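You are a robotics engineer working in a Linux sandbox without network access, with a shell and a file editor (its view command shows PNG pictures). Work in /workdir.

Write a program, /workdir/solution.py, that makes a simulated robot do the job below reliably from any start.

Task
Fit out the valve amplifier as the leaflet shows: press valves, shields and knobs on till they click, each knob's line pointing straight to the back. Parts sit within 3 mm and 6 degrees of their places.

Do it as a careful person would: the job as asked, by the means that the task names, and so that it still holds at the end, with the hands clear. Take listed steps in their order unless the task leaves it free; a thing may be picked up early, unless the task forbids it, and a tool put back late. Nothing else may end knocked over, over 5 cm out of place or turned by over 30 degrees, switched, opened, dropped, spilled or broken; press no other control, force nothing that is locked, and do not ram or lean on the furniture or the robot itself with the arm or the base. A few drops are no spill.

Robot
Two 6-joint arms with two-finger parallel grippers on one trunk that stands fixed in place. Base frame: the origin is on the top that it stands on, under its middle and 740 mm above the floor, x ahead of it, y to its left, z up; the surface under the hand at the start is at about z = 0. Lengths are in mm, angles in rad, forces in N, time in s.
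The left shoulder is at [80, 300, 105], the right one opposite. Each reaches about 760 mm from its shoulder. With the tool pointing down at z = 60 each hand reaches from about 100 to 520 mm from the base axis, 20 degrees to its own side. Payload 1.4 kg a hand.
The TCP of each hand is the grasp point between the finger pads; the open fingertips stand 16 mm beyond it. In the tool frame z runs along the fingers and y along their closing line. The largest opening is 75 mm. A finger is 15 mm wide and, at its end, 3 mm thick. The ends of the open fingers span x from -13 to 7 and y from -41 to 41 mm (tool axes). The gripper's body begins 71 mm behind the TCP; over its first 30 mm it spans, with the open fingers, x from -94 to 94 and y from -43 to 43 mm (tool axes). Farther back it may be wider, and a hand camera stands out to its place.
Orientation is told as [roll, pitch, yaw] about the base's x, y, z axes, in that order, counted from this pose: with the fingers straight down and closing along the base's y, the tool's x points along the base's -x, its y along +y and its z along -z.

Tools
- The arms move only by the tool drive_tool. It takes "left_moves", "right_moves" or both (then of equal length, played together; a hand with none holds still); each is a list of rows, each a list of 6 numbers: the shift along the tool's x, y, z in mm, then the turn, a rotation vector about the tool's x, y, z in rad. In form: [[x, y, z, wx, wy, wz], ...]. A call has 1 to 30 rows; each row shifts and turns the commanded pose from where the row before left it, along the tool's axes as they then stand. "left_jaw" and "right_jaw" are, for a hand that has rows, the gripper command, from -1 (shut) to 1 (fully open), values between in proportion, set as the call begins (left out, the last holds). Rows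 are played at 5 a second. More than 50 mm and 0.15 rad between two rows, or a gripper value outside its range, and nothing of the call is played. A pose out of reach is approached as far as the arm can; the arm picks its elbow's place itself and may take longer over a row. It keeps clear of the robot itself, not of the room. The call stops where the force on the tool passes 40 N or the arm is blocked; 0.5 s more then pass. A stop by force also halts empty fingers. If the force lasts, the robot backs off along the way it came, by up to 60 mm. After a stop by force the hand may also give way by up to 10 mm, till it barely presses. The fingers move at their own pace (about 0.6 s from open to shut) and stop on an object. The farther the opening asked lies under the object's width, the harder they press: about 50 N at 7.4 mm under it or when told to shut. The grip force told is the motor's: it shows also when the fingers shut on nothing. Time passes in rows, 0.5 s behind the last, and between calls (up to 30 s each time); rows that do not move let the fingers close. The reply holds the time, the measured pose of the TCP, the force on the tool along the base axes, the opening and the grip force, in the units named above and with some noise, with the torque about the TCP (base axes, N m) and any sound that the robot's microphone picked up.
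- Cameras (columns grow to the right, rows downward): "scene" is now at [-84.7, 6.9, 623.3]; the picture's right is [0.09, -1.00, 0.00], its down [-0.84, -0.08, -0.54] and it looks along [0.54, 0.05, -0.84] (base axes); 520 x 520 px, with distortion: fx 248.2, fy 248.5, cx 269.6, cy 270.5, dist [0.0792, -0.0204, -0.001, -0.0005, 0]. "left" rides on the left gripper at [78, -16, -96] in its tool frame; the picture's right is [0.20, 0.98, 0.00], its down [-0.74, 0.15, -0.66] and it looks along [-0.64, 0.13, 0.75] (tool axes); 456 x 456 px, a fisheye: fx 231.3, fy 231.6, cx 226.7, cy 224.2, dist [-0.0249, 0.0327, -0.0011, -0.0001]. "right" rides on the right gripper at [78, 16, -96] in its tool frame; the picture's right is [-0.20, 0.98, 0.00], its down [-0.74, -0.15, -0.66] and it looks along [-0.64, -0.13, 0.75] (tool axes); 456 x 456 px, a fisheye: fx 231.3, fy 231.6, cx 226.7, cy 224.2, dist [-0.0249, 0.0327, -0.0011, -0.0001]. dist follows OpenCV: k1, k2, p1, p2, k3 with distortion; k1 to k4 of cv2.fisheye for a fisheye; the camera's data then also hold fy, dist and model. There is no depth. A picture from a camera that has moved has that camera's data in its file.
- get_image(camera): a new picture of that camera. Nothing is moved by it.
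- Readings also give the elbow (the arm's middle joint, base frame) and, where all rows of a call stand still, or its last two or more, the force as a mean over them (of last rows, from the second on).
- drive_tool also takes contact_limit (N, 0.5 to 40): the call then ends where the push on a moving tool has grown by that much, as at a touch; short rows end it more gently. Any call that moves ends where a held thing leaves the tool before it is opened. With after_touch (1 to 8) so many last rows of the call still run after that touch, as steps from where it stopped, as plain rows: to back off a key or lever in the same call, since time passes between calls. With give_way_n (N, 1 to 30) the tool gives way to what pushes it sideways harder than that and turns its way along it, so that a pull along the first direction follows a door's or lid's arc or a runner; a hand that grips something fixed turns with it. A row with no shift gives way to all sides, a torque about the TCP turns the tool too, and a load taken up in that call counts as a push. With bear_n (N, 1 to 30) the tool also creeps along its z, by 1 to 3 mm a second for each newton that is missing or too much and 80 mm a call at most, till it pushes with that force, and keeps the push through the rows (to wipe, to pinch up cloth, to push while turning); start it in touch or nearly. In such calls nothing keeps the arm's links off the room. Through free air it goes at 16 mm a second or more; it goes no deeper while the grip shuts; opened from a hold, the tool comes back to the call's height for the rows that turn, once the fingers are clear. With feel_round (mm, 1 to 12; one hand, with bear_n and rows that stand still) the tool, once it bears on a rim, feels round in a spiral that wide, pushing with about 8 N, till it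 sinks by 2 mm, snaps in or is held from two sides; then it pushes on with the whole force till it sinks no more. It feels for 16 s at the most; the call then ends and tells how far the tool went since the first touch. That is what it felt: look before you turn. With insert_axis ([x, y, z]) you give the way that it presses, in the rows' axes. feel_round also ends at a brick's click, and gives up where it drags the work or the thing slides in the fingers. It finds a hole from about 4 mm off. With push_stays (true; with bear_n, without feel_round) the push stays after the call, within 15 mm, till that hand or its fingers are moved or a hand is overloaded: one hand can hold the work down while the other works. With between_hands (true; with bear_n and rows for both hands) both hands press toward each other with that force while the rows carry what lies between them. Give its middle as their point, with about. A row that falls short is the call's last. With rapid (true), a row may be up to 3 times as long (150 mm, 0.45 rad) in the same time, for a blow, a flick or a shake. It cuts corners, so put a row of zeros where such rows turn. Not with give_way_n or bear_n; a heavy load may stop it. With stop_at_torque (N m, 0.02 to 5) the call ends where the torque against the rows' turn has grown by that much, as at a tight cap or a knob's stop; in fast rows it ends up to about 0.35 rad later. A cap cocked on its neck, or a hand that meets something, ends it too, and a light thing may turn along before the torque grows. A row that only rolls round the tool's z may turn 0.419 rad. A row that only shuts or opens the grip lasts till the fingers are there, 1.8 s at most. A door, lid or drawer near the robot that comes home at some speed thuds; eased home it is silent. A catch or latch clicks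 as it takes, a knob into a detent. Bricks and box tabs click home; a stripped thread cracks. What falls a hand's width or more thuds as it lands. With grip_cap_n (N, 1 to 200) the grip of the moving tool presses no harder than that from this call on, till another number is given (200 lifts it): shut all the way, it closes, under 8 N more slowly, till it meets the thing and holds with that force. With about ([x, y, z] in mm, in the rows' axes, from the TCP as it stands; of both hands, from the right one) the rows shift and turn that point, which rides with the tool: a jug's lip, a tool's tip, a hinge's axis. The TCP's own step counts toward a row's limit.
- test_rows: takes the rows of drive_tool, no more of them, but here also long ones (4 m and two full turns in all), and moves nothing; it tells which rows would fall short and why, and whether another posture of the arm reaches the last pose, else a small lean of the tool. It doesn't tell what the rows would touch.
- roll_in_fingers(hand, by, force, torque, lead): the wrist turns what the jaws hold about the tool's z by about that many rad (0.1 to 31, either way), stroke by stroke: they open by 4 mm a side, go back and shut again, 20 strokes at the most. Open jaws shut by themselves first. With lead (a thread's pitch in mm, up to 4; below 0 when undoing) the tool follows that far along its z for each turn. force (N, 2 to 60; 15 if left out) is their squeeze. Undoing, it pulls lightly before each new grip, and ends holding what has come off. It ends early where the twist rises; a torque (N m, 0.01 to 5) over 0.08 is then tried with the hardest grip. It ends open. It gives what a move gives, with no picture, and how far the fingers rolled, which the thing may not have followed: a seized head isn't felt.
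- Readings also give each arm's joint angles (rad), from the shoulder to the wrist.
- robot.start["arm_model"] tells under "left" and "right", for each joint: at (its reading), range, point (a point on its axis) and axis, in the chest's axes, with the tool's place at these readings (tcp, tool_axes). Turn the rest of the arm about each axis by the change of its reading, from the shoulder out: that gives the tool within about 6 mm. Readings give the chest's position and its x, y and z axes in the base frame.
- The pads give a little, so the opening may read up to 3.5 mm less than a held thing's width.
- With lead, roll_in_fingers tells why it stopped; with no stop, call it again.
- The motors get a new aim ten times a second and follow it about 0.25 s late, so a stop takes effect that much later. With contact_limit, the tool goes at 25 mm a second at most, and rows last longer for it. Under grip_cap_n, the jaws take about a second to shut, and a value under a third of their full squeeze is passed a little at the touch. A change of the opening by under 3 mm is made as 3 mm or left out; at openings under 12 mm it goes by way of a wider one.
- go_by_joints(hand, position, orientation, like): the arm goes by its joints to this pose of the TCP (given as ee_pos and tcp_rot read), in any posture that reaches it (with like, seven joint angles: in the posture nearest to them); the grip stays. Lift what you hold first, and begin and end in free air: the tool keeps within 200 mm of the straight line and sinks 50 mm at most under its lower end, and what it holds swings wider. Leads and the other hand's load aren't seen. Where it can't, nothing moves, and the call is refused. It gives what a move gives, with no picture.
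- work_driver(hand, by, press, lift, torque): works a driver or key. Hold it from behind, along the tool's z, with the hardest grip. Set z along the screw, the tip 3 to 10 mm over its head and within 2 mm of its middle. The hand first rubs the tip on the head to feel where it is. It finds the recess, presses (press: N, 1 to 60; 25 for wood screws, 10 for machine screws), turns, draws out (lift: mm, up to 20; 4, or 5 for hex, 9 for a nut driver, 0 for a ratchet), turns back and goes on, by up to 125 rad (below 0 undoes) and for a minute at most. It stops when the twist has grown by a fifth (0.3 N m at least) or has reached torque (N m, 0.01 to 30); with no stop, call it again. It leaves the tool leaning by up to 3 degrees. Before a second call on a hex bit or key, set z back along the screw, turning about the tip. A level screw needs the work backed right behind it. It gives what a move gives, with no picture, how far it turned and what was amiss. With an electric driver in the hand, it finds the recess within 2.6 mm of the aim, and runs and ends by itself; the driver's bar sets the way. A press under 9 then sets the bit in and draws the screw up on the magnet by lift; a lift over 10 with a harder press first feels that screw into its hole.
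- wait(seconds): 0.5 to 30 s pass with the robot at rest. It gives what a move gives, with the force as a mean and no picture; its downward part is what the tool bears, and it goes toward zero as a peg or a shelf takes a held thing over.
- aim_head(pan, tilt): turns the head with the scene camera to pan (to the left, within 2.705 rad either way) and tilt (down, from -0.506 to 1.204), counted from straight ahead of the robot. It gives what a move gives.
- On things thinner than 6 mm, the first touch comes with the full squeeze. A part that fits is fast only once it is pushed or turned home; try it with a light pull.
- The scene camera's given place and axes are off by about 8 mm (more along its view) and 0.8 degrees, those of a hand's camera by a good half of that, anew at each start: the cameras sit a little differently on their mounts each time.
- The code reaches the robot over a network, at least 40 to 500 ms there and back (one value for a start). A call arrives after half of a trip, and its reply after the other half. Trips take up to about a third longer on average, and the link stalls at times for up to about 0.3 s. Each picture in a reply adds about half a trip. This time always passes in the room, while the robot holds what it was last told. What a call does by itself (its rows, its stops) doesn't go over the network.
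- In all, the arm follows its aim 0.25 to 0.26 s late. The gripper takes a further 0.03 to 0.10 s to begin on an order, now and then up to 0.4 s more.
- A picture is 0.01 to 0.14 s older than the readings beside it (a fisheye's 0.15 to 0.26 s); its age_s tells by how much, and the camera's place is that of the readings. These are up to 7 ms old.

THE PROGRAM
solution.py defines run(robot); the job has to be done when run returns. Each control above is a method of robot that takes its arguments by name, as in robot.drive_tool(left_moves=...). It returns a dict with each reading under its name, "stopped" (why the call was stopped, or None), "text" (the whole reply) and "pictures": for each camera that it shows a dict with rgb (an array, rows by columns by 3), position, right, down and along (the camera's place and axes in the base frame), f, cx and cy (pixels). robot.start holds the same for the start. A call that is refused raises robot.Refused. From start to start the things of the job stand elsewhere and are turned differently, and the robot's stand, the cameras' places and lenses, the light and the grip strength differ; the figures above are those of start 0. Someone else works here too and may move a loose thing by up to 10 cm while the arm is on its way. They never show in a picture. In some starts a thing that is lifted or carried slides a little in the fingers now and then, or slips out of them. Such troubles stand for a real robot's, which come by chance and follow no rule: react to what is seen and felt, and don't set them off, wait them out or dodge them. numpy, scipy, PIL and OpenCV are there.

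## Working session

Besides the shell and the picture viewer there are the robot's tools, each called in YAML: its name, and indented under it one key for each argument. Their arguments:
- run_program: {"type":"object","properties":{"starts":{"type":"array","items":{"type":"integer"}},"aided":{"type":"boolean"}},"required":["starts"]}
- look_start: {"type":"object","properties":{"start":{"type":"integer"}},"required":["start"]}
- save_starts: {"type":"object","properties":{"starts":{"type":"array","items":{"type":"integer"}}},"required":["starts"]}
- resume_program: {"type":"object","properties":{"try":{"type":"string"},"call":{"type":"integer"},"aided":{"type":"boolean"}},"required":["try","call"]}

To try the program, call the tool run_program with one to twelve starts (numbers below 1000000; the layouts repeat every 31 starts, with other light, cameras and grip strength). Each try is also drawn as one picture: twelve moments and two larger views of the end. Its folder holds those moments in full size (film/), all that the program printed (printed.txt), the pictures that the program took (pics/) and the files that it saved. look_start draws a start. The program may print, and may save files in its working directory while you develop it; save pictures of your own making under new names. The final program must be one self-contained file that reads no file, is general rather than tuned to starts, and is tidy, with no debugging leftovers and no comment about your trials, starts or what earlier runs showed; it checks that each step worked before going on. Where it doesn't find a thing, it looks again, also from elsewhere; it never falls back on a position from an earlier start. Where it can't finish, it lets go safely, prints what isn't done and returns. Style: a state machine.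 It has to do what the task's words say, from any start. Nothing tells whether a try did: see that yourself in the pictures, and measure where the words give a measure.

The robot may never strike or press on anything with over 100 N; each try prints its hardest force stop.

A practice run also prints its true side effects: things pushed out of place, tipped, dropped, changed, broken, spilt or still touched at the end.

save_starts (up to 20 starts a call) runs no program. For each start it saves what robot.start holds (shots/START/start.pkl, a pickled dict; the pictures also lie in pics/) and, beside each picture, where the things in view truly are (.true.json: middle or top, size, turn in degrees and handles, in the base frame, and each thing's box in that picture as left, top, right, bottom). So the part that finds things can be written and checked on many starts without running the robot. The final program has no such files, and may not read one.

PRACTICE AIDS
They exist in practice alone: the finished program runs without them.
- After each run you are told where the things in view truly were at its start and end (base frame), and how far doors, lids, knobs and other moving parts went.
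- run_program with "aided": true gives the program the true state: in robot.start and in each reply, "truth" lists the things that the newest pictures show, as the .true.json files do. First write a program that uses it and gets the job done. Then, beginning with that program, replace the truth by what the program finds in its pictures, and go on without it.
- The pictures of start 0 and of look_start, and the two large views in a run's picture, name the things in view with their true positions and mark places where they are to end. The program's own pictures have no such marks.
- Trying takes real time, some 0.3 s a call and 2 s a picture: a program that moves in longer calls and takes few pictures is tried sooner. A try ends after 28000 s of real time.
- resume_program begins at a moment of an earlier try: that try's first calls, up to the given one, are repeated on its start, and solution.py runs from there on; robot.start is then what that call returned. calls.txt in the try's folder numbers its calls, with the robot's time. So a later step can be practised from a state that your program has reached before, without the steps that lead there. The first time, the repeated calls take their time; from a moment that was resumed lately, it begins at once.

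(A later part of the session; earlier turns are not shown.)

```bash
cd /workdir && cat src/a_geometry.py src/b_amp.py
```

```text
import base64
import zlib
from contextlib import suppress

import cv2
import numpy as np
from scipy.optimize import least_squares
from scipy.spatial.transform import Rotation

DEG = np.pi / 180
EX, EY, EZ = np.eye(3)


# ---------------------------------------------------------------- geometry

def rot(v):
    return cv2.Rodrigues(np.asarray(v, float))[0]


def rotvec(R):
    return Rotation.from_matrix(R).as_rotvec()


def pose(R=np.eye(3), p=(0, 0, 0)):
    R, p = np.asarray(R, float), np.asarray(p, float)
    T = np.zeros(np.broadcast_shapes(R.shape[:-2], p.shape[:-1]) + (4, 4))
    T[..., :3, :3], T[..., :3, 3], T[..., 3, 3] = R, p, 1
    return T


def inv(T):
    R = np.swapaxes(T[..., :3, :3], -1, -2)
    return pose(R, -(R @ T[..., :3, 3:])[..., 0])


def apply(T, X):
    return np.asarray(X, float) @ np.swapaxes(T[..., :3, :3], -1, -2) + T[..., None, :3, 3] \
        if T.ndim > 2 else np.asarray(X, float) @ T[:3, :3].T + T[:3, 3]


def moved(T, shift):
    return pose(T[..., :3, :3], T[..., :3, 3] + shift)


def nudged(T, x):
    """T turned by the rotation vector x[:3] and shifted by x[3:], in its own axes."""
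    return T @ pose(rot(x[:3]), x[3:])


def norm(v):
    return np.sqrt(np.square(v).sum(-1))


def unit(v):
    v = np.asarray(v, float)
    return v / (norm(v)[..., None] + 1e-12)


def wrap(angle):
    return (angle + np.pi) % (2 * np.pi) - np.pi


def turn(axis, angle):
    """Rotations about a coordinate axis (0, 1 or 2) for an array of angles."""
    c, s = np.cos(angle), np.sin(angle)
    i, j = (axis + 1) % 3, (axis + 2) % 3
    R = np.zeros(np.shape(angle) + (3, 3))
    R[..., axis, axis], R[..., i, i], R[..., j, j], R[..., i, j], R[..., j, i] = 1, c, c, -s, s
    return R


def frame_along(axis, hint=(0.8, 0.6, 0)):
    """Rotations that take z to the given axes, and x as near to the hint as can be."""
    y = unit(np.cross(axis, hint))
    return np.stack([np.cross(y, axis), y, axis], -1)


def swing(a, b):
    """The least rotation that takes the direction a to b."""
    normal = np.cross(a, b)
    return rot(unit(normal) * np.arctan2(norm(normal), a @ b))


# ---------------------------------------------------------------- kinematics
# Joints: azimuth, shoulder, elbow, wrist pitch, wrist yaw, roll; the frame sits under the arm's base axis.

SIDE = {'left': 1.0, 'right': -1.0}
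DOWN = np.diag([-1.0, 1.0, -1.0])
JOINT_AXIS = (2, 1, 1, 1, 2, 0)
JOINT_AT = np.array([[0, 0, 0], [20, 0, 105], [0, 0, 264], [245, 0, 60], [74, 0, 0], [0, 0, 0]], float)
JOINT_LOW = np.array([-2.3, -1.535, -1.535, -1.535, -1.3, -2.059])
JOINT_HIGH = np.array([2.3, 2.059, 1.483, 1.535, 1.3, 2.059])
FLANGE = pose([[0, 0, 1], [0, 1, 0], [-1, 0, 0]], [166.3, 0, -44])
LINK_MASSES = [(1, (0, 0, 189), 1.4), (2, (177, 0, 43), 0.9), (3, (74, 0, 0), 0.45), (4, (35, 0, 0), 0.35),
               (5, (76, 0, -4), 0.6)]


def links(q):
    """Frames of the six links and of the tool, for joint angles (..., 6)."""
    T, frames = np.eye(4), []
    for i in range(6):
        T = T @ pose(turn(JOINT_AXIS[i], q[..., i]), JOINT_AT[i])
        frames.append(T)
    return np.stack(frames + [T @ FLANGE], -3)


def joint_axes(frames):
    return np.stack([frames[..., i, :3, JOINT_AXIS[i]] for i in range(6)], -2)


def jacobian(frames, point):
    """Rows 0 to 2: how the joints move a point that rides on the tool; rows 3 to 5: how they turn it."""
    axes = joint_axes(frames)
    return np.swapaxes(np.concatenate([np.cross(axes, point[..., None, :] - frames[..., :6, :3, 3]), axes], -1), -1, -2)


def gravity_torque(frames):
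    axes, torque = joint_axes(frames), 0
    for link, at, mass in LINK_MASSES:
        lever = (frames[..., link, :3, :] @ [*at, 1])[..., None, :] - frames[..., :6, :3, 3]
        torque = torque + (np.arange(6) <= link) * (axes * np.cross(lever, -9.81e-3 * mass * EZ)).sum(-1)
    return torque


def solve_joints(T):
    """Joint angles for tool poses (..., 4, 4); the elbow reads far out of range where the pose is out of reach."""
    upper, fore, bend = 264.0, np.hypot(245, 60), np.arctan2(60, 245)
    x, z = T[..., :3, 0], T[..., :3, 2]
    wrist = T[..., :3, 3] - 166.3 * z - 44.0 * x - 105 * EZ
    azimuth = np.arctan2(wrist[..., 1], wrist[..., 0])
    axes = turn(2, azimuth)
    out, side = axes[..., 0], axes[..., 1]
    yaw = np.arcsin(np.clip((z * side).sum(-1), -1, 1))
    pitch = np.arctan2(-z[..., 2], (z * out).sum(-1))
    normal = out * np.sin(pitch)[..., None] + EZ * np.cos(pitch)[..., None]
    roll = np.arctan2((x * np.cross(normal, z)).sum(-1), -(x * normal).sum(-1))
    reach, height = norm(wrist[..., :2]) - 20 - 74 * np.cos(pitch), wrist[..., 2] + 74 * np.sin(pitch)
    span = np.hypot(reach, height)
    cosine = (upper ** 2 + span ** 2 - fore ** 2) / (2 * upper * span)
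    shoulder = np.arctan2(reach, height) - np.arccos(np.clip(cosine, -1, 1))
    slope = np.arctan2(upper * np.cos(shoulder) - height, reach - upper * np.sin(shoulder)) + bend
    elbow = np.where(np.abs(cosine) < 0.99, slope - shoulder, -3.0)
    return np.stack([azimuth, shoulder, elbow, pitch - slope, yaw, roll], -1)


def joint_margin(q):
    return np.minimum(q - JOINT_LOW, JOINT_HIGH - q).min(-1)


def tool_axes(heading, tilt=0.0, lean=0.0):
    """Fingers down with the camera behind, facing heading; tilt swings them forward, lean to the left."""
    heading, tilt, lean = np.broadcast_arrays(heading, tilt, lean)
    return turn(2, heading) @ turn(0, lean) @ turn(1, -tilt) @ DOWN


def camera_mount(side):
    along, right = unit([-0.6433, 0.1332 * side, 0.7539]), np.array([0.203 * side, 0.9792, 0])
    right = unit(right - along * (along @ right))
    return pose(np.column_stack([right, np.cross(along, right), along]), [78.25, -16.2 * side, -96.1])


# ---------------------------------------------------------------- cameras

def given_pose(picture):
    u, _, vt = np.linalg.svd(np.column_stack([picture['right'], picture['down'], picture['along']]))
    return pose(u @ vt, picture['position'])


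def sample(image, uv, method=cv2.INTER_LINEAR):
    uv = np.asarray(uv, np.float32)
    flat = uv.reshape(-1, 2)
    padded = np.concatenate([flat, np.zeros((-len(flat) % 512, 2), np.float32)]).reshape(-1, 512, 2)
    values = cv2.remap(image, padded, None, method).reshape(-1, *image.shape[2:])
    return values[:len(flat)].reshape(uv.shape[:-1] + image.shape[2:])


class View:
    """A picture, with its lens and the pose T of its camera."""

    def __init__(self, picture, T):
        self.rgb, self.T = np.asarray(picture['rgb']), T
        self.focal = np.array([picture['f'], picture['fy']])
        self.centre = np.array([picture['cx'], picture['cy']])
        self.dist = np.asarray(picture['dist'], float)
        self.fisheye = picture['model'] == 'fisheye'
        self.level = np.log(self.rgb[::4, ::4] + np.float32(10)).mean()

    @property
    def eye(self):
        return self.T[:3, 3]

    def project(self, X, T=None):
        T = self.T if T is None else T
        c, k = (np.asarray(X, float) - T[:3, 3]) @ T[:3, :3], self.dist
        if self.fisheye:
            r = norm(c[..., :2]) + 1e-9
            t = np.arctan2(r, c[..., 2])
            t2 = np.minimum(t * t, 2.5)
            ab = c[..., :2] * (t * (1 + t2 * (k[0] + t2 * (k[1] + t2 * (k[2] + t2 * k[3])))) / r)[..., None]
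        else:
            ab = c[..., :2] / np.maximum(c[..., 2:], 1e-3)
            r2 = np.minimum(np.square(ab).sum(-1, keepdims=True), 3.0)
            tangential = k[[3, 2]]
            ab = ab * (1 + r2 * (k[0] + r2 * (k[1] + r2 * k[4])) + 2 * (ab @ tangential)[..., None]) + r2 * tangential
        return ab * self.focal + self.centre

    def rays(self, uv):
        ab, k = (np.asarray(uv, float) - self.centre) / self.focal, self.dist
        if self.fisheye:
            r = norm(ab)[..., None] + 1e-9
            t = r
            for _ in range(6):
                t2 = t * t
                t = r / (1 + t2 * (k[0] + t2 * (k[1] + t2 * (k[2] + t2 * k[3]))))
            d = np.concatenate([ab / r * np.sin(t), np.cos(t)], -1)
        else:
            ab = cv2.undistortPoints(ab.reshape(-1, 1, 2), np.eye(3), k).reshape(ab.shape)
            d = unit(np.concatenate([ab, np.ones_like(ab[..., :1])], -1))
        return d @ self.T[:3, :3].T

    def on_plane(self, uv, z):
        d = self.rays(uv)
        return self.eye + d * (z - self.eye[2]) / d[..., 2:]

    def inside(self, uv, border=4):
        within = ((uv > border) & (uv < self.rgb.shape[0] - 1 - border)).all(-1)
        return within & (norm(uv - self.centre) < 268 - border) if self.fisheye else within


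# ---------------------------------------------------------------- the amplifier
# The world frame sits on the table under the middle of the chassis, x towards its back.

DECK = 55.0
LARGE_SOCKETS = [np.array([56.0, y, DECK + 12]) for y in (55, 0, -55)]
SMALL_SOCKETS = [np.array([0.0, y, DECK + 8]) for y in (55, 0, -55)]
SHAFTS = [np.array([-60.0, y, DECK + 16]) for y in (105, 35, -35, -105)]

# The lettering on the deck, one bit a cell, seen from above with the back at the top.
PRINT_CELL, PRINT_CORNER, PRINT_SHAPE = 0.5, np.array([48.0, 170.0]), (290, 680)
PRINT_BITS = (
    'c-rmU&uZgF9Kdm@G8rGts6EvSinWj6WiK|?TE~5j?Hf4cP=~mYf}y%B6}>xgA7NjhAR(xFaIF^z$p{sEizR%BOdU<-Ke0z!Y>?_6y8ONi*_~PT'
    'gJwn!URG<4gCGckAP9o~<JzmQ-OVUoe&I=OMK%3-;{B<q`f8||Rz;Z8_3!bC%GJfmB0u^NJX7y6(X7>wKFlQb=M5@QZPZEL=SQ0f8g#}uyjY{N'
    '#pSKWyX(sqyy)>_foi$YdV;w67?ZON8n<qrcz1K99(laHLsI_bdlRnijkn8>TXYg_mrtg2=oZ*hbA##|w3(vG7M-MMoEvTZgv#}MOg3oJNKyU;'
    'jZ<`h@}qCY!l1Lj<b1vSuzfLed2fSS^NA-RCI3NrvqgP`X|zU(9M0UoUJgpv98aF+Kd9GU6xT-;?UxNIlE9@~RPCEGmHzeXRM2@L+>S6;5-s@V'
    '1wjx5K@bE%5ClOG1VIq=r6(A=oc_dz$0HF%hAu9DbwpG~#_>@_5H=_|9@^zOR2Xf1OSoRS#%bTsM0SbwGM_FQahNOgFKirDlT#{bI#ns9(|M$?'
    'r_(dXh)<C1+LOK&m|{LuzCEP_Y9;D3)l7f3xm1C0B0_D^r#^N3fYLlBA0T`h3<Ha(mZFH)ltpn(ist^z_k*XYo(Bz6)OoP2Fh$!tG~G#2#I;5g'
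    '`Mz%l6E_daB`IoC+oEc$sGiTFSdzNwRodwf*T{uxTXdnQCWBURieB1w;5fG98u?z1MvAVMAEtZCZ&6EKqFR56I(bncMV+C)I;e)oKWxz&#){Gv'
    'oK=RI@AM6^Ik|b#*Qd{WJG53)lrTm6%L~nQpYjx;IhAON>PmY5yW2fw(7v1V=D#`-NK$Qc<PBGqX}mq<7253zeYbBIdC`4^?OLtf?Y{53hT$Cx'
    '?e*Gid7&C9>QGmdkAj}mv4kaA5F8=B_fJF)f}sCNl~R=%ea(GfMj!ZsD8^m(?M;(?nuAOVzU{&lmXTWQs53421`$aO7CmPlyf_;bM%g{BblB%k'
    'npVN(qbiHy4tw2AyC5nwGAQXVqt<m%^b?CBpJimd;GXhf2DL2~t#pc_?9m8L1{I55DY?p^>_b<gSoH54gnduV_t~5O1X=KX41ypCf*=TjAP9mW'
    '2!bF8f*=TjAP9mW2!f!0R^{|kW}?SgWkKJKwP{FAUsuV?M7b=LxUcG5vLB^_J<fc@5xpiF`)HIljp;D5wC$86X&52p-Twbsz|+3(Wl=k%L*^ka'
    'j1^LwTfN=HJ9>+Zo^}9rK1Y2!45SW=N<?Z}yBXXJ?w2UpiwZjW&KqP<=M!N+MQnv$SPcfXm*@|R1L(=wA9tDM_ZwI2hdyC(LFIH$w^OKfeUH%9'
    '^Zw-v=8tEiEb25=gWXdx{tP`|qUu4^i$<A+_->5!m_<9wJ>4xIMb~#r^uY3MZ$9d=GsIo+zcUX>;!1-^udMp+kNEZ&8Q=eE?LYm=$7UAwf0KgS'
    'E{j&vD<y3PeKMW<w>Jl#9i)R-qs%9f(Q$>E?4DL6I-JwpD~cynoGsqoP<=0YRjrOP_o?==)JDubSSpn@GfEiLQp7NR%^g4?2!bH!3-51D_+x+')
# Patches of the print that are matched: x, y, half height, half width.
PATCHES = np.array(
    [(-9.6, y, 8, w) for y, w in ((140, 16), (122, 14), (104, 16))]
    + [(-9.6, y, 6, w) for y, w in ((-104, 16), (-122, 14), (-140, 16))]
    + [(31, y, 5, w) for y, w in ((55, 21), (0, 17), (-55, 17))]
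    + [(-23, y, 5.5, 9) for y in (55, 0, -55)]
    + [(-83.5, y, 6, w) for y, w in ((105, 14), (35, 14), (-35, 19), (-105, 20))]
    + [p for _, y, _ in SHAFTS for p in ((-44.5, y, 5.5, 13), (-61, y + 16, 15, 5.5), (-61, y - 16, 15, 5.5))])


def deck_grid(pad=0):
    x, y = np.meshgrid(*(PRINT_CORNER[i] - PRINT_CELL * np.arange(-pad, PRINT_SHAPE[i] + pad) for i in (0, 1)),
                       indexing='ij')
    return np.stack([x, y, np.full_like(x, DECK)], -1)


def draw_print():
    bits = np.unpackbits(np.frombuffer(zlib.decompress(base64.b85decode(PRINT_BITS)), np.uint8))
    ink, grid = bits.reshape(PRINT_SHAPE).astype(float), deck_grid()
    for shaft in SHAFTS:
        for angle in np.arange(-135, 136, 27) * DEG:
            tick = np.abs((grid - shaft) @ turn(2, angle) - 17.5 * EX) / PRINT_CELL
            ink += np.clip(3.5 - tick[..., 0], 0, 1) * np.clip(1.3 - tick[..., 1], 0, 1)
    return cv2.GaussianBlur(ink.astype(np.float32), (0, 0), 0.8)


PRINT = draw_print()


def peak(scores):
    """The best score of a table and its row and column, to a fraction of a cell."""
    _, best, _, (c, r) = cv2.minMaxLoc(scores)
    if not (0 < r < scores.shape[0] - 1 and 0 < c < scores.shape[1] - 1):
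        return -1.0, np.zeros(2)
    vertex = [0.5 * (a - b) / min(a + b - 2 * best, -1e-9) for a, _, b in (scores[r - 1:r + 2, c], scores[r, c - 1:c + 2])]
    return best, np.array([r, c]) + vertex


def patch_scores(view, T, search):
    """For each patch in a view whose pose is about T: its place, and how well it fits at each shift up to search."""
    pad = int(search / PRINT_CELL)
    seen = sample(view.rgb[..., 1].astype(np.float32), view.project(deck_grid(pad), T), cv2.INTER_CUBIC)
    ink = cv2.GaussianBlur(PRINT, (0, 0), 1.5) if search > 5 else PRINT
    for patch in PATCHES:
        place = np.array([*patch[:2], DECK])
        if view.inside(view.project(place, T), 5):
            (r0, c0), (r1, c1) = (np.round((PRINT_CORNER - patch[:2] + s * patch[2:]) / PRINT_CELL).astype(int)
                                  for s in (-1, 1))
            yield place, cv2.matchTemplate(seen[r0:r1 + 2 * pad, c0:c1 + 2 * pad], ink[r0:r1, c0:c1], cv2.TM_CCOEFF_NORMED)


def match_print(view, T, search):
    """The places on the deck and in the picture of the patches that are found."""
    places, pixels = [], []
    for place, scores in patch_scores(view, T, search):
        score, at = peak(scores)
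        if score > 0.55:
            places.append(place)
            pixels.append(view.project(place - [*(at * PRINT_CELL - search), 0], T))
    return np.reshape(places, (-1, 3)), np.reshape(pixels, (-1, 2))


def print_shift(view, search=60):
    """The shift of a roughly known camera that most patches agree on."""
    votes = np.zeros((int(2 * search / PRINT_CELL) + 1,) * 2, np.float32)
    for _, scores in patch_scores(view, view.T, search):
        votes += cv2.dilate((scores - 0.45).clip(0), np.ones((17, 17)))
    return np.array([*(peak(cv2.GaussianBlur(votes, (0, 0), 4))[1] * PRINT_CELL - search), 0])


def track_print(view, spread):
    """Refines a view's pose, known to the covariance spread, on the print.

    Gives the pose, the number of patches that agree with it and their information matrix."""
    prior, x = np.linalg.cholesky(np.linalg.inv(spread)).T, np.zeros(6)
    doubt = np.sqrt(np.trace(spread[3:, 3:]) + 200 ** 2 * np.trace(spread[:3, :3]))
    if doubt > 5:
        x[3:] = print_shift(view) @ view.T[:3, :3]
    for search, slack in ((14, 4.0), (7, 1.5), (3, 0.5), (2, 0.3))[0 if doubt > 5 else 1 if doubt > 1.5 else 2:]:
        places, pixels = match_print(view, nudged(view.T, x), search)
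        if len(places) < 3:
            return view.T, 0, np.zeros((6, 6))

        def misfit(x):
            return (view.project(places, nudged(view.T, x)) - pixels) / slack

        for _ in range(8):
            error = misfit(x)
            slope = np.stack([(misfit(x + d) - error).ravel() / 1e-5 for d in 1e-5 * np.eye(6)], 1)
            weight = np.repeat(1 / (1 + np.square(error).sum(1) / 2), 2)
            information = slope.T @ (weight[:, None] * slope)
            x = x - np.linalg.solve(information + prior.T @ prior, slope.T @ (weight * error.ravel()) + prior.T @ prior @ x)
    return nudged(view.T, x), int((norm(error) * slack < 0.8).sum()), information


def level_grid(low, high, cell, height):
    x, y = np.meshgrid(*(np.arange(a, b + 1, cell) for a, b in zip(low, high)), indexing='ij')
    return np.stack([x, y, np.full(x.shape, height)], -1)


def best_outline(image, grid, outline, half, yaws):
    """The score and the level pose at which outline(x, y), a table of weights, fits an image on a grid best."""
    cell, found = grid[1, 0, 0] - grid[0, 0, 0], []
    for yaw in yaws * DEG:
        model = outline(*np.moveaxis(level_grid(-half, half, cell, 0) @ turn(2, yaw), -1, 0)[:2]).astype(np.float32)
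        score, at = peak(cv2.matchTemplate(image.astype(np.float32), model, cv2.TM_CCORR))
        found.append((score / model.clip(0).sum(), yaw, *(grid[0, 0, :2] + half + cell * at)))
    score, yaw, x, y = max(found)
    return score, pose(turn(2, yaw), [x, y, 0])


def locate_amplifier(view):
    """The world frame in the base frame, from the red deck in a view of the scene camera, or None."""
    def outline(x, y):
        deck, front = (np.abs(x) < 95) & (np.abs(y) < 170), (x > -135) & (x < -95) & (np.abs(y) < 170)
        return np.where(deck, 1.0 * ((x < 10) | (np.abs(y) < 80)), np.where(front, 0, -1.5))

    grid = level_grid((60, -440), (560, 440), 4.0, DECK)
    r, g, b = np.moveaxis(sample(view.rgb, view.project(grid)).astype(np.float32) + 4, -1, 0)
    redness = np.log(r * b / g ** 2)
    red = (redness > 0.5 * np.percentile(redness, 95)) & (r > 1.3 * g)
    score, world = best_outline(red, grid, outline, np.array([140, 210]), np.arange(-30, 31, 3))
    return world if score > 0.4 else None


# ---------------------------------------------------------------- calibration

class Calibration:
    """Where an arm's hand truly is for given readings; learnt from pictures of the print.

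    Its values: joint offsets, sag per unit of gravity torque, backlash, camera mount and the pose of the base."""
    MEAN = np.concatenate([np.zeros(6), np.array([0, 0.04, 0.04, 0.24, 0.6, 0.16]) * DEG,
                           np.array([0.17, 0.03, 0.03, 0.03, 0.07, 0.07]) * DEG, np.zeros(12)])
    SPREAD = np.concatenate([np.array([0.8, 0.8, 0.8, 2.5, 1.2, 1.5]) * DEG, np.array([0.01, 0.03, 0.04, 0.1, 0.15, 0.1]) * DEG,
                             np.full(6, 0.02 * DEG), [0.5 * DEG] * 3, [4.0] * 3, [0.8 * DEG] * 2, [3 * DEG, 15, 15, 3]])
    NOISE = np.diag(np.square([0.08 * DEG] * 3 + [0.3] * 3))

    def __init__(self, side, base):
        self.nominal_mount, self.nominal_base = camera_mount(side), base
        self.values, self.covariance = self.MEAN.copy(), np.diag(self.SPREAD ** 2)
        self.samples = []

    @property
    def mount(self):
        return nudged(self.nominal_mount, self.values[18:24])

    @property
    def base(self):
        return nudged(self.nominal_base, self.values[24:])

    def joint_error(self, q, slack):
        v = self.values
        return v[:6] + v[6:12] * gravity_torque(links(q)) - v[12:18] * slack

    def frames(self, q, slack=0.0):
        return self.base @ links(q + self.joint_error(q, slack))

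    def readings_for(self, T, slack=0.0):
        true = solve_joints(inv(self.base) @ T)
        return true - self.joint_error(true - self.joint_error(true, slack), slack)

    def camera(self, q, slack):
        """The camera's pose, and how it turns and shifts, in its own axes, with each of the values."""
        frames = self.frames(q, slack)
        T, base, torque = frames[6] @ self.mount, self.base, gravity_torque(links(q))
        by_joints = np.roll(jacobian(frames, T[:3, 3]), 3, 0)
        by_base = np.block([[base[:3, :3], np.zeros((3, 3))],
                            [np.cross(base[:3, :3].T, T[:3, 3] - base[:3, 3]).T, base[:3, :3]]])
        own = np.kron(np.eye(2), T[:3, :3].T)
        return T, np.hstack([own @ by_joints, own @ by_joints * torque, -own @ by_joints * slack, np.eye(6), own @ by_base])

    def learn(self, q, slack, T, information):
        weight = np.linalg.inv(np.linalg.inv(information + 1e-4 * np.eye(6)) + self.NOISE)
        self.samples = self.samples[:20] + self.samples[20:][-40:] + [(q, slack, T, weight)]
        for _ in range(3 if len(self.samples) < 8 else 1):
            normal, pull = np.diag(self.SPREAD ** -2), (self.MEAN - self.values) / self.SPREAD ** 2
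            for k, (q, slack, T, weight) in enumerate(self.samples):
                model, slope = self.camera(q, slack)
                gap = inv(model) @ T
                error = np.concatenate([rotvec(gap[:3, :3]), gap[:3, 3]])
                if 5 < len(self.samples) != k + 1:
                    weight = weight / (1 + error @ weight @ error / 30)
                normal, pull = normal + slope.T @ weight @ slope, pull + slope.T @ weight @ error
            self.covariance = np.linalg.inv(normal)
            self.values = self.values + self.covariance @ pull
```

```bash
cd /workdir && cat src/c_space.py src/d_arm.py
```

```text
# ---------------------------------------------------------------- free space

def spheres(radius, *spans):
    """Spheres (x, y, z, radius) on a grid; each span is a number or (first, last, count)."""
    axes = [np.linspace(*span) if isinstance(span, tuple) else [span] for span in spans]
    return np.stack(np.meshgrid(*axes, [radius]), -1).reshape(-1, 4)


# A finger's slices along the tool's z: z, back edge, thickness.
FINGER_SLICES = [(14, -10, 4), (10, -15, 5), (5, -19, 6), (0, -23, 7), (-6, -27, 9), (-13, -33, 11), (-21, -39, 14),
                 (-31, -48, 18), (-43, -58, 23)]
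FINGER = np.concatenate([spheres(t / 2, (5 - t / 2, back + t / 2, 4), t / 2, z) for z, back, t in FINGER_SLICES])
PALM = np.concatenate([spheres(16, (-12, -88, 4), (-32, 32, 4), -67), spheres(32, -44, 0, (-95, -170, 4)),
                       spheres(18, -82, 0, -90)])
# Spheres that ride on the links, by link.
LINK_SPHERES = {0: spheres(48, (0, 20, 2), 0, (45, 105, 2)), 1: spheres(42, 0, 0, (50, 264, 6)),
                2: np.concatenate([spheres(36, (20, 200, 6), 0, 58), spheres(42, 245, 0, 60)]),
                3: np.concatenate([spheres(35, 74, 0, (0, 70, 3)), spheres(35, 35, 0, 45)])}


def hand_spheres(side, opening):
    finger = FINGER + [0, opening / 2, 0, 0]
    slider = spheres(15, (-10, -55, 3), opening / 2 + 12, -62)
    camera = np.concatenate([spheres(21, 82, -17 * side, -104), spheres(10, (55, -5, 5), -8 * side, -114)])
    return np.concatenate([finger, finger * [1, -1, 1, 1], slider, slider * [1, -1, 1, 1], PALM, camera])


class Box:
    def __init__(self, T, half):
        self.T, self.half, self.centre, self.reach = T, np.asarray(half, float), T[:3, 3], norm(np.asarray(half))

    def distance(self, X):
        d = np.abs((X - self.centre) @ self.T[:3, :3]) - self.half
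        return norm(np.maximum(d, 0)) + np.minimum(d.max(-1), 0)


def block(low, high):
    return Box(pose(p=np.add(low, high) / 2), np.subtract(high, low) / 2)


class Rod:
    def __init__(self, start, end, radius):
        self.centre, self.axis, self.half = np.add(start, end) / 2, unit(np.subtract(end, start)), norm(np.subtract(end, start)) / 2
        self.radius, self.reach = radius, np.hypot(self.half, radius)

    def distance(self, X):
        d = X - self.centre
        along = d @ self.axis
        out, over = np.sqrt(np.maximum(np.square(d).sum(-1) - along ** 2, 0)) - self.radius, np.abs(along) - self.half
        return np.hypot(np.maximum(out, 0), np.maximum(over, 0)) + np.minimum(np.maximum(out, over), 0)


class Cluster:
    def __init__(self, balls):
        self.points, self.radii, self.centre = balls[:, :3], balls[:, 3], balls[:, :3].mean(0)
        self.reach = (norm(self.points - self.centre) + self.radii).max()

    def distance(self, X):
        square = np.square(X).sum(1)[:, None] - 2 * X @ self.points.T + np.square(self.points).sum(1)
        return (np.sqrt(square.clip(0)) - self.radii).min(1)


def gaps(X, radii, obstacles, far=30.0):
    """How far each of the spheres with centres X (..., 3) stays from the obstacles and the table, up to far."""
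    flat, radii = X.reshape(-1, 3), np.broadcast_to(radii, X.shape[:-1]).ravel()
    gap, square = np.minimum(flat[:, 2] - radii, far), np.square(flat).sum(1)
    low, high = flat.min(0), flat.max(0)
    for obstacle in obstacles:
        c = obstacle.centre
        if norm(c - c.clip(low, high)) < obstacle.reach + far + 50:
            near = np.flatnonzero(square - 2 * flat @ c + c @ c < np.square(far + radii + obstacle.reach))
            gap[near] = np.minimum(gap[near], obstacle.distance(flat[near]) - radii[near])
    return gap.reshape(X.shape[:-1])


# What the hand must stay clear of on its own arm, by link; None is the frame of the base.
OWN_BODY = {None: [block([-60, -96, -10], [37, 96, 55])],
            0: [Rod([-10, 0, 0], [-10, 0, 120], 55)],
            1: [Rod([0, -26, 0], [0, 26, 0], 44), Rod([0, 0, 0], [0, 0, 264], 33)]}
AMPLIFIER = [block([-97, -171, 0], [96, 171, DECK]), block([-110, -171, 10], [-90, 171, 45]),
             block([13, 88, DECK], [87, 160, 113]), block([13, -160, DECK], [87, -88, 113]),
             *(Rod(p * [1, 1, 0], p, r) for r, places in ((17.5, LARGE_SOCKETS), (12.5, SMALL_SOCKETS), (6, SHAFTS))
               for p in places)]
LEAFLET = Box(pose(turn(1, 19 * DEG), [266, 0, 130]), [6, 300, 146])
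LEADS = [block([120, -535, 0], [197, -406, 14]), block([-35, -535, 0], [120, -410, 4])]


class Space:
    """The room for one arm, with its present opening and load, among a list of obstacles."""

    def __init__(self, arm, obstacles, opening=None, load=None):
        self.arm, self.obstacles = arm, obstacles
        self.hand = hand_spheres(arm.side, arm.opening if opening is None else opening)
        if load is not None:
            self.hand = np.concatenate([self.hand, load])

    def gaps(self, q):
        """The gaps of the hand's spheres, and the least room that is left otherwise, for joint angles (n, 6)."""
        frames = self.arm.cal.frames(q)
        hand, wrist = apply(frames[:, 6], self.hand[:, :3]), apply(frames[:, 3], LINK_SPHERES[3][:, :3])
        room = np.where(joint_margin(q) > 0.04, 30.0, -30.0)
        for link in (1, 2, 3):
            balls = LINK_SPHERES[link]
            room = np.minimum(room, gaps(apply(frames[:, link], balls[:, :3]), balls[:, 3], self.obstacles).min(1))
        outer = self.hand[:, 3] > 3.2
        X, radii = np.concatenate([hand[:, outer], wrist], 1), np.concatenate([self.hand[outer, 3], LINK_SPHERES[3][:, 3]])
        for link, solids in OWN_BODY.items():
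            local = apply(inv(self.arm.cal.base if link is None else frames[:, link]), X)
            for solid in solids:
                room = np.minimum(room, 4 * ((solid.distance(local) - radii).min(1) - 5))
        return gaps(hand, self.hand[:, 3], self.obstacles), room

    def clearance(self, q):
        hand, room = self.gaps(q)
        return np.minimum(hand.min(1), room)

    def route(self, start, goal, rng, margin=14.0):
        """Joint angles from start to goal with straight, clear ways between them, or None."""
        ends = np.array([start, goal])
        at_ends = self.clearance(ends)

        def free(q):
            wanted = (at_ends - 0.5 + 0.08 * travel(q[:, None] - ends)).min(1).clip(max=margin)
            return self.clearance(q) > wanted

        def open_way(a, b):
            q = np.linspace(a, b, int(travel(b - a) / 14) + 2)
            return free(q[len(q) // 8::4]).all() and free(q).all()

        if open_way(start, goal):
            return [start, goal]
        trees = [[start]], [[goal]]
        for attempt in range(400):
            spread = min(0.25 + attempt / 100, 1.0) * np.array([0.5, 0.6, 0.6, 1, 0.7, 0.7])
            side = attempt % 2
            centre = trees[side][rng.integers(len(trees[side]))][-1] if attempt % 6 > 3 else \
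                start + rng.uniform(-0.1, 1.1) * (goal - start)
            choices = centre + spread * (rng.normal(size=(6, 6)) - [0, 0.5, 0.5, 0, 0, 0])
            for q in choices[free(choices)][:1]:
                nearest = [min(tree, key=lambda way: travel(way[-1] - q)) for tree in trees]
                linked = [open_way(way[-1], q) for way in nearest]
                if all(linked):
                    return shortened(nearest[0] + [q] + nearest[1][::-1], open_way, rng)
                for tree, way, reached in zip(trees, nearest, linked):
                    if reached:
                        tree.append(way + [q])
        return None


def travel(dq):
    """About how far the hand moves, in mm, for a change of the joint angles."""
    return norm(dq * [400, 400, 400, 250, 180, 130])


def shortened(way, open_way, rng):
    for _ in range(12):
        if len(way) < 3:
            break
        i, j = np.sort(rng.choice(len(way) - 1, 2, replace=False))
        a, b = (way[k] + rng.choice([end, rng.random()]) * (way[k + 1] - way[k]) for k, end in ((i, 0), (j, 1)))
        if open_way(a, b):
            way = way[:i + 1] + [a, b] + way[j + 1:]
            way = way[:1] + [q for before, q in zip(way, way[1:]) if travel(q - before) > 1e-6]
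    return way


# ---------------------------------------------------------------- the arms

class Setback(Exception):
    """A step did not work; the state machine looks again and tries anew."""


class NoWay(Setback):
    """An arm can't get somewhere; it has touched nothing."""


class Arm:
    """One arm: its readings, its command, and moves that make up for the friction in its joints."""
    STIFFNESS = np.array([80, 80, 80, 10, 10, 10.0])
    MOST_LEAD = 0.26

    def __init__(self, robot, name, world):
        self.robot, self.name, self.side = robot, name, SIDE[name]
        self.root = pose(p=[60, 300 * self.side, 0])
        self.cal = Calibration(self.side, inv(world) @ self.root)
        self.rest = solve_joints(pose(tool_axes(0.9 * self.side, 0.6), turn(2, 0.9 * self.side) @ [260, 0, 250]))
        self.slack, self.bias, self.q = np.zeros(6), np.zeros(6), self.joints_in(robot.start)
        self.command, self.correction, self.clicked = self.q, np.eye(4), False
        self.note(robot.start)

    def joints_in(self, reply):
        R = Rotation.from_euler('xyz', reply[self.name + '_tcp_rot']).as_matrix() @ DOWN
        return solve_joints(inv(self.root) @ pose(R, reply[self.name + '_ee_pos']))

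    def pass_through(self, q):
        self.slack, self.q = (self.slack + (q - self.q) / Calibration.MEAN[12:18]).clip(-1, 1), q

    def note(self, reply):
        self.reply = reply
        self.pass_through(self.joints_in(reply))
        self.opening = reply[self.name + '_width']
        self.clicked |= 'snap' in reply['text'] or 'click' in reply['text']

    @property
    def T(self):
        return self.correction @ self.cal.frames(self.q, self.slack)[6]

    def readings_for(self, T, slack=0.0):
        return self.cal.readings_for(inv(self.correction) @ T, slack)

    @staticmethod
    def friction(q):
        """How far each joint stays behind its command when it moves up, and when it moves down."""
        torque = gravity_torque(links(q))
        width = [6, 5, 1, 12, 9, 11.5] + np.abs(torque) * [0, 1.8, 3.1, 6, 12, 0]
        return 1e-3 * (np.array([width, -width]) - torque * [0, 0.3, 0.5, 1, 7, 0])

    def look(self, pushing=False):
        """A picture of the hand's camera. Where the print shows, it gives the camera's pose, and a free arm learns from it."""
        picture = self.robot.get_image(camera=self.name)['pictures'][self.name]
        T, slope = self.cal.camera(self.q, self.slack)
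        view, spread = View(picture, T), slope @ self.cal.covariance @ slope.T + self.cal.NOISE * (40 if pushing else 1)
        for doubt in (1, 10):
            tracked, view.patches, information = track_print(view, doubt * spread)
            if view.patches >= 5:
                view.T = tracked
                break
        if view.patches >= 8 and not pushing:
            self.cal.learn(self.q, self.slack, tracked, information)
        if view.patches >= 5 and not pushing:
            self.correction = tracked @ inv(self.cal.camera(self.q, self.slack)[0])
        view.spread = np.linalg.inv(np.linalg.inv(doubt * spread) + information) if view.patches >= 5 else spread
        view.arm, view.tool, view.doubt = self, view.T @ inv(self.cal.mount), 0.35 if view.patches >= 8 else 1.5
        return view

    def rows(self, commands):
        """Rows that lead through joint commands, in whole tenths of a mm and mrad, and the command that they end at."""
        aim, rows = links(self.command)[6], []
        for goal in links(np.reshape(commands, (-1, 6)))[:, 6]:
            step = inv(aim) @ goal
            shift, spin = step[:3, 3].round(1), rotvec(step[:3, :3]).round(3)
            rows.append([*map(float, shift), *map(float, spin)])
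            aim = aim @ pose(rot(spin), shift)
        return rows, solve_joints(aim)

    def play(self, commands, still=0, opening=None, **options):
        """Plays joint commands as rows, then some rows that stand still."""
        if opening is not None:
            options[self.name + '_jaw'] = float(np.clip(opening / 37.5 - 1, -1, 1))
        while True:
            batch, commands = commands[:28], commands[28:]
            rows, last = self.rows(batch)
            reply = self.robot.drive_tool(**options, **{self.name + '_moves': rows + [[0.0] * 6] * still * (not commands)})
            stopped = reply['stopped'] or 'out of reach' in reply['text'] and 'out of reach'
            if len(batch) > 3 and not stopped:
                self.pass_through(self.joints_in(reply) + batch[-4] - batch[-1])
            self.note(reply)
            self.command = self.q if stopped else last
            if stopped:
                raise (Setback if reply['stopped'] else NoWay)(f'the {self.name} arm was stopped: {stopped}')
            if not commands:
                return

    def commands_along(self, way, pace):
        """Commands at most pace mm apart that take the joints along a way, each leading by its friction."""
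        way, steps = [self.q, *way[1:]], []
        for a, b in zip(way, way[1:]):
            turning = norm((b - a)[[0, 4, 5]]) + abs((b - a)[1:4].sum())
            count = int(max(travel(b - a) / pace, turning / 0.09)) + 1
            steps += list(np.linspace(a, b, count + 1)[1:])
        lead, commands = self.command - self.q, []
        for a, b in zip([self.q] + steps, steps):
            lead = lead + (self.bias + np.where(b > a, *self.friction(b)) - lead) * np.minimum(np.abs(b - a) / 0.003, 1) ** 2
            commands.append(b + lead)
        return self.within_limits(commands)

    def within_limits(self, commands):
        """The commands, kept inside the joints' ranges and split into steps that a row can take."""
        commands, steps = list(np.clip(commands, JOINT_LOW + 0.02, JOINT_HIGH - 0.02)), []
        for a, b, row in zip([self.command] + commands, commands, np.array(self.rows(commands)[0])):
            steps += list(np.linspace(a, b, int(max(norm(row[:3]) / 45, norm(row[3:]) / 0.135)) + 2)[1:])
        return steps

    def can_follow(self, way):
        commands = self.commands_along(way, 30)
        picked = commands[::-1][::len(commands) // 30 + 1][::-1]
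        return 'short' not in self.robot.test_rows(**{self.name + '_moves': self.rows(picked)[0]})['text']

    def follow(self, way, pace=30, still=2, **options):
        commands = self.commands_along(way, pace)
        if travel(way[-1] - self.q) > 150:
            self.correction = np.eye(4)
        self.play(commands, still, **options)
        if len(commands) > 2:
            self.learn_bias(commands[-1] - commands[-2] if travel(way[-1] - way[-2]) > 20 else np.zeros(6))

    def line(self, T, start=None):
        """Joint angles along the straight line of the tool to T."""
        start = self.T if start is None else start
        shift, spin = T[:3, 3] - start[:3, 3], rotvec(T[:3, :3] @ start[:3, :3].T)
        fractions = np.linspace(0, 1, int(max(norm(shift) / 8, norm(spin) / 0.06)) + 2)
        poses = np.array([pose(rot(f * spin) @ start[:3, :3], start[:3, 3] + f * shift) for f in fractions])
        q = self.readings_for(poses)
        if joint_margin(q).min() < -0.15:
            raise NoWay(f'the {self.name} arm does not reach that far')
        return list(self.readings_for(poses, np.sign(q[-1] - q[-2])))

    def lead_to_move(self, direction):
        """The lead at which joints move in a direction; for direction 0, the middle of their friction."""
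        up, down = self.friction(self.q)
        return self.bias + (up + down) / 2 + direction * (up - down) / 2

    def learn_bias(self, step):
        """Joints that have just moved through free air show how far the command has crept."""
        miss = self.command - self.q - self.lead_to_move(np.sign(step))
        self.bias = self.bias + 0.35 * miss.clip(-0.02, 0.02) * (np.abs(step) > 0.006)

    def slope(self, point):
        return jacobian(self.cal.frames(self.q), apply(self.T, point))[:3]

    def wrist_step(self, point, goal):
        """Turns of the shoulder and the wrist that bring a point of the tool to the goal, and the wrist's share in mm."""
        slope, step = self.slope(point), np.zeros(6)
        step[[1, 3, 4]] = np.linalg.solve(slope[:, [1, 3, 4]], goal - apply(self.T, point))
        return step, (step * norm(slope.T))[3:5]

    def aim(self, point, goal, within=0.4, tries=10):
        """Turns the wrist till the shoulder alone would lower the point onto the goal; gives the miss that is left."""
        extra = np.zeros(6)
        for attempt in range(tries + 1):
            step, miss = self.wrist_step(point, goal)
            if np.abs(miss).max() < within or attempt == tries:
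                return norm(miss)
            step[1], step[3:5] = 0, step[3:5] * (np.abs(miss) > 0.8 * within)
            before, direction = self.q, np.sign(step)
            self.step_to(self.q + step + self.lead_to_move(direction) + extra * (direction * extra > 0))
            short = step - (self.q - before)
            extra = np.where(direction * short > 0, extra * (direction * extra > 0) + short, 0)
            self.learn_bias(self.q - before)

    def step_to(self, command, rows=1):
        self.play(self.within_limits(list(np.linspace(self.command, command, rows + 1)[1:])), still=2)

    def raised(self, T, point, rise):
        """The tool's pose from which the shoulder alone lowers a point of it by rise, to end at T."""
        q = self.readings_for(T)
        q[1] += rise / jacobian(self.cal.frames(q), apply(T, point))[2, 1]
        return self.correction @ self.cal.frames(q)[6]

    def push(self, T, point, force):
        """Pushes down with a point of the tool, which keeps its height and otherwise takes the pose T."""
        q = self.readings_for(moved(T, (apply(self.T, point) - apply(T, point))[2] * EZ), self.slack)
        self.step_to(q + self.lead_to_move(0) + self.push_lead(q, apply(self.T, point), force), 3)

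    def push_till_click(self, T, point, forces):
        with suppress(Setback):
            for force in forces:
                if not self.clicked:
                    self.push(T, point, force)

    def relax(self):
        self.step_to(self.q + self.lead_to_move(0), 4)

    def sink(self, point, height):
        """Takes a point of the tool to a height by the shoulder alone; all other joints rest in their friction."""
        step = np.eye(6)[1] * (height - apply(self.T, point)[2]) / self.slope(point)[2, 1]
        self.step_to(self.q + self.lead_to_move(np.sign(step)))
        self.step_to(self.command + step, int(abs(height - apply(self.T, point)[2]) / 2.5) + 1)

    def push_lead(self, q, point, force):
        """The lead that makes the joints at q push straight down with a force, at a point of the world."""
        frames = self.cal.frames(q)
        return -force * jacobian(frames, np.asarray(point))[..., 2, :] / 1000 * (1 / self.STIFFNESS + self.cal.values[6:12])

    def push_limit(self, q, point):
        """The hardest push that the joints at q can lead by."""
        lead = self.push_lead(q, point, 1.0)
        spare = np.where(lead > 0, JOINT_HIGH - q, q - JOINT_LOW) - 0.04
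        return (spare.clip(0, self.MOST_LEAD) / (np.abs(lead) + 1e-9)).min(-1)

    def grip(self, opening, force=200):
        self.play([], still=1, opening=opening, grip_cap_n=force)

    def solids(self, q=None, opening=None):
        frames = self.cal.frames(self.q if q is None else q)
        groups = [(frames[link], balls) for link, balls in LINK_SPHERES.items()]
        groups.append((frames[6], hand_spheres(self.side, self.opening if opening is None else opening)))
        return [Cluster(np.column_stack([apply(T, balls[:, :3]), balls[:, 3]])) for T, balls in groups]
```

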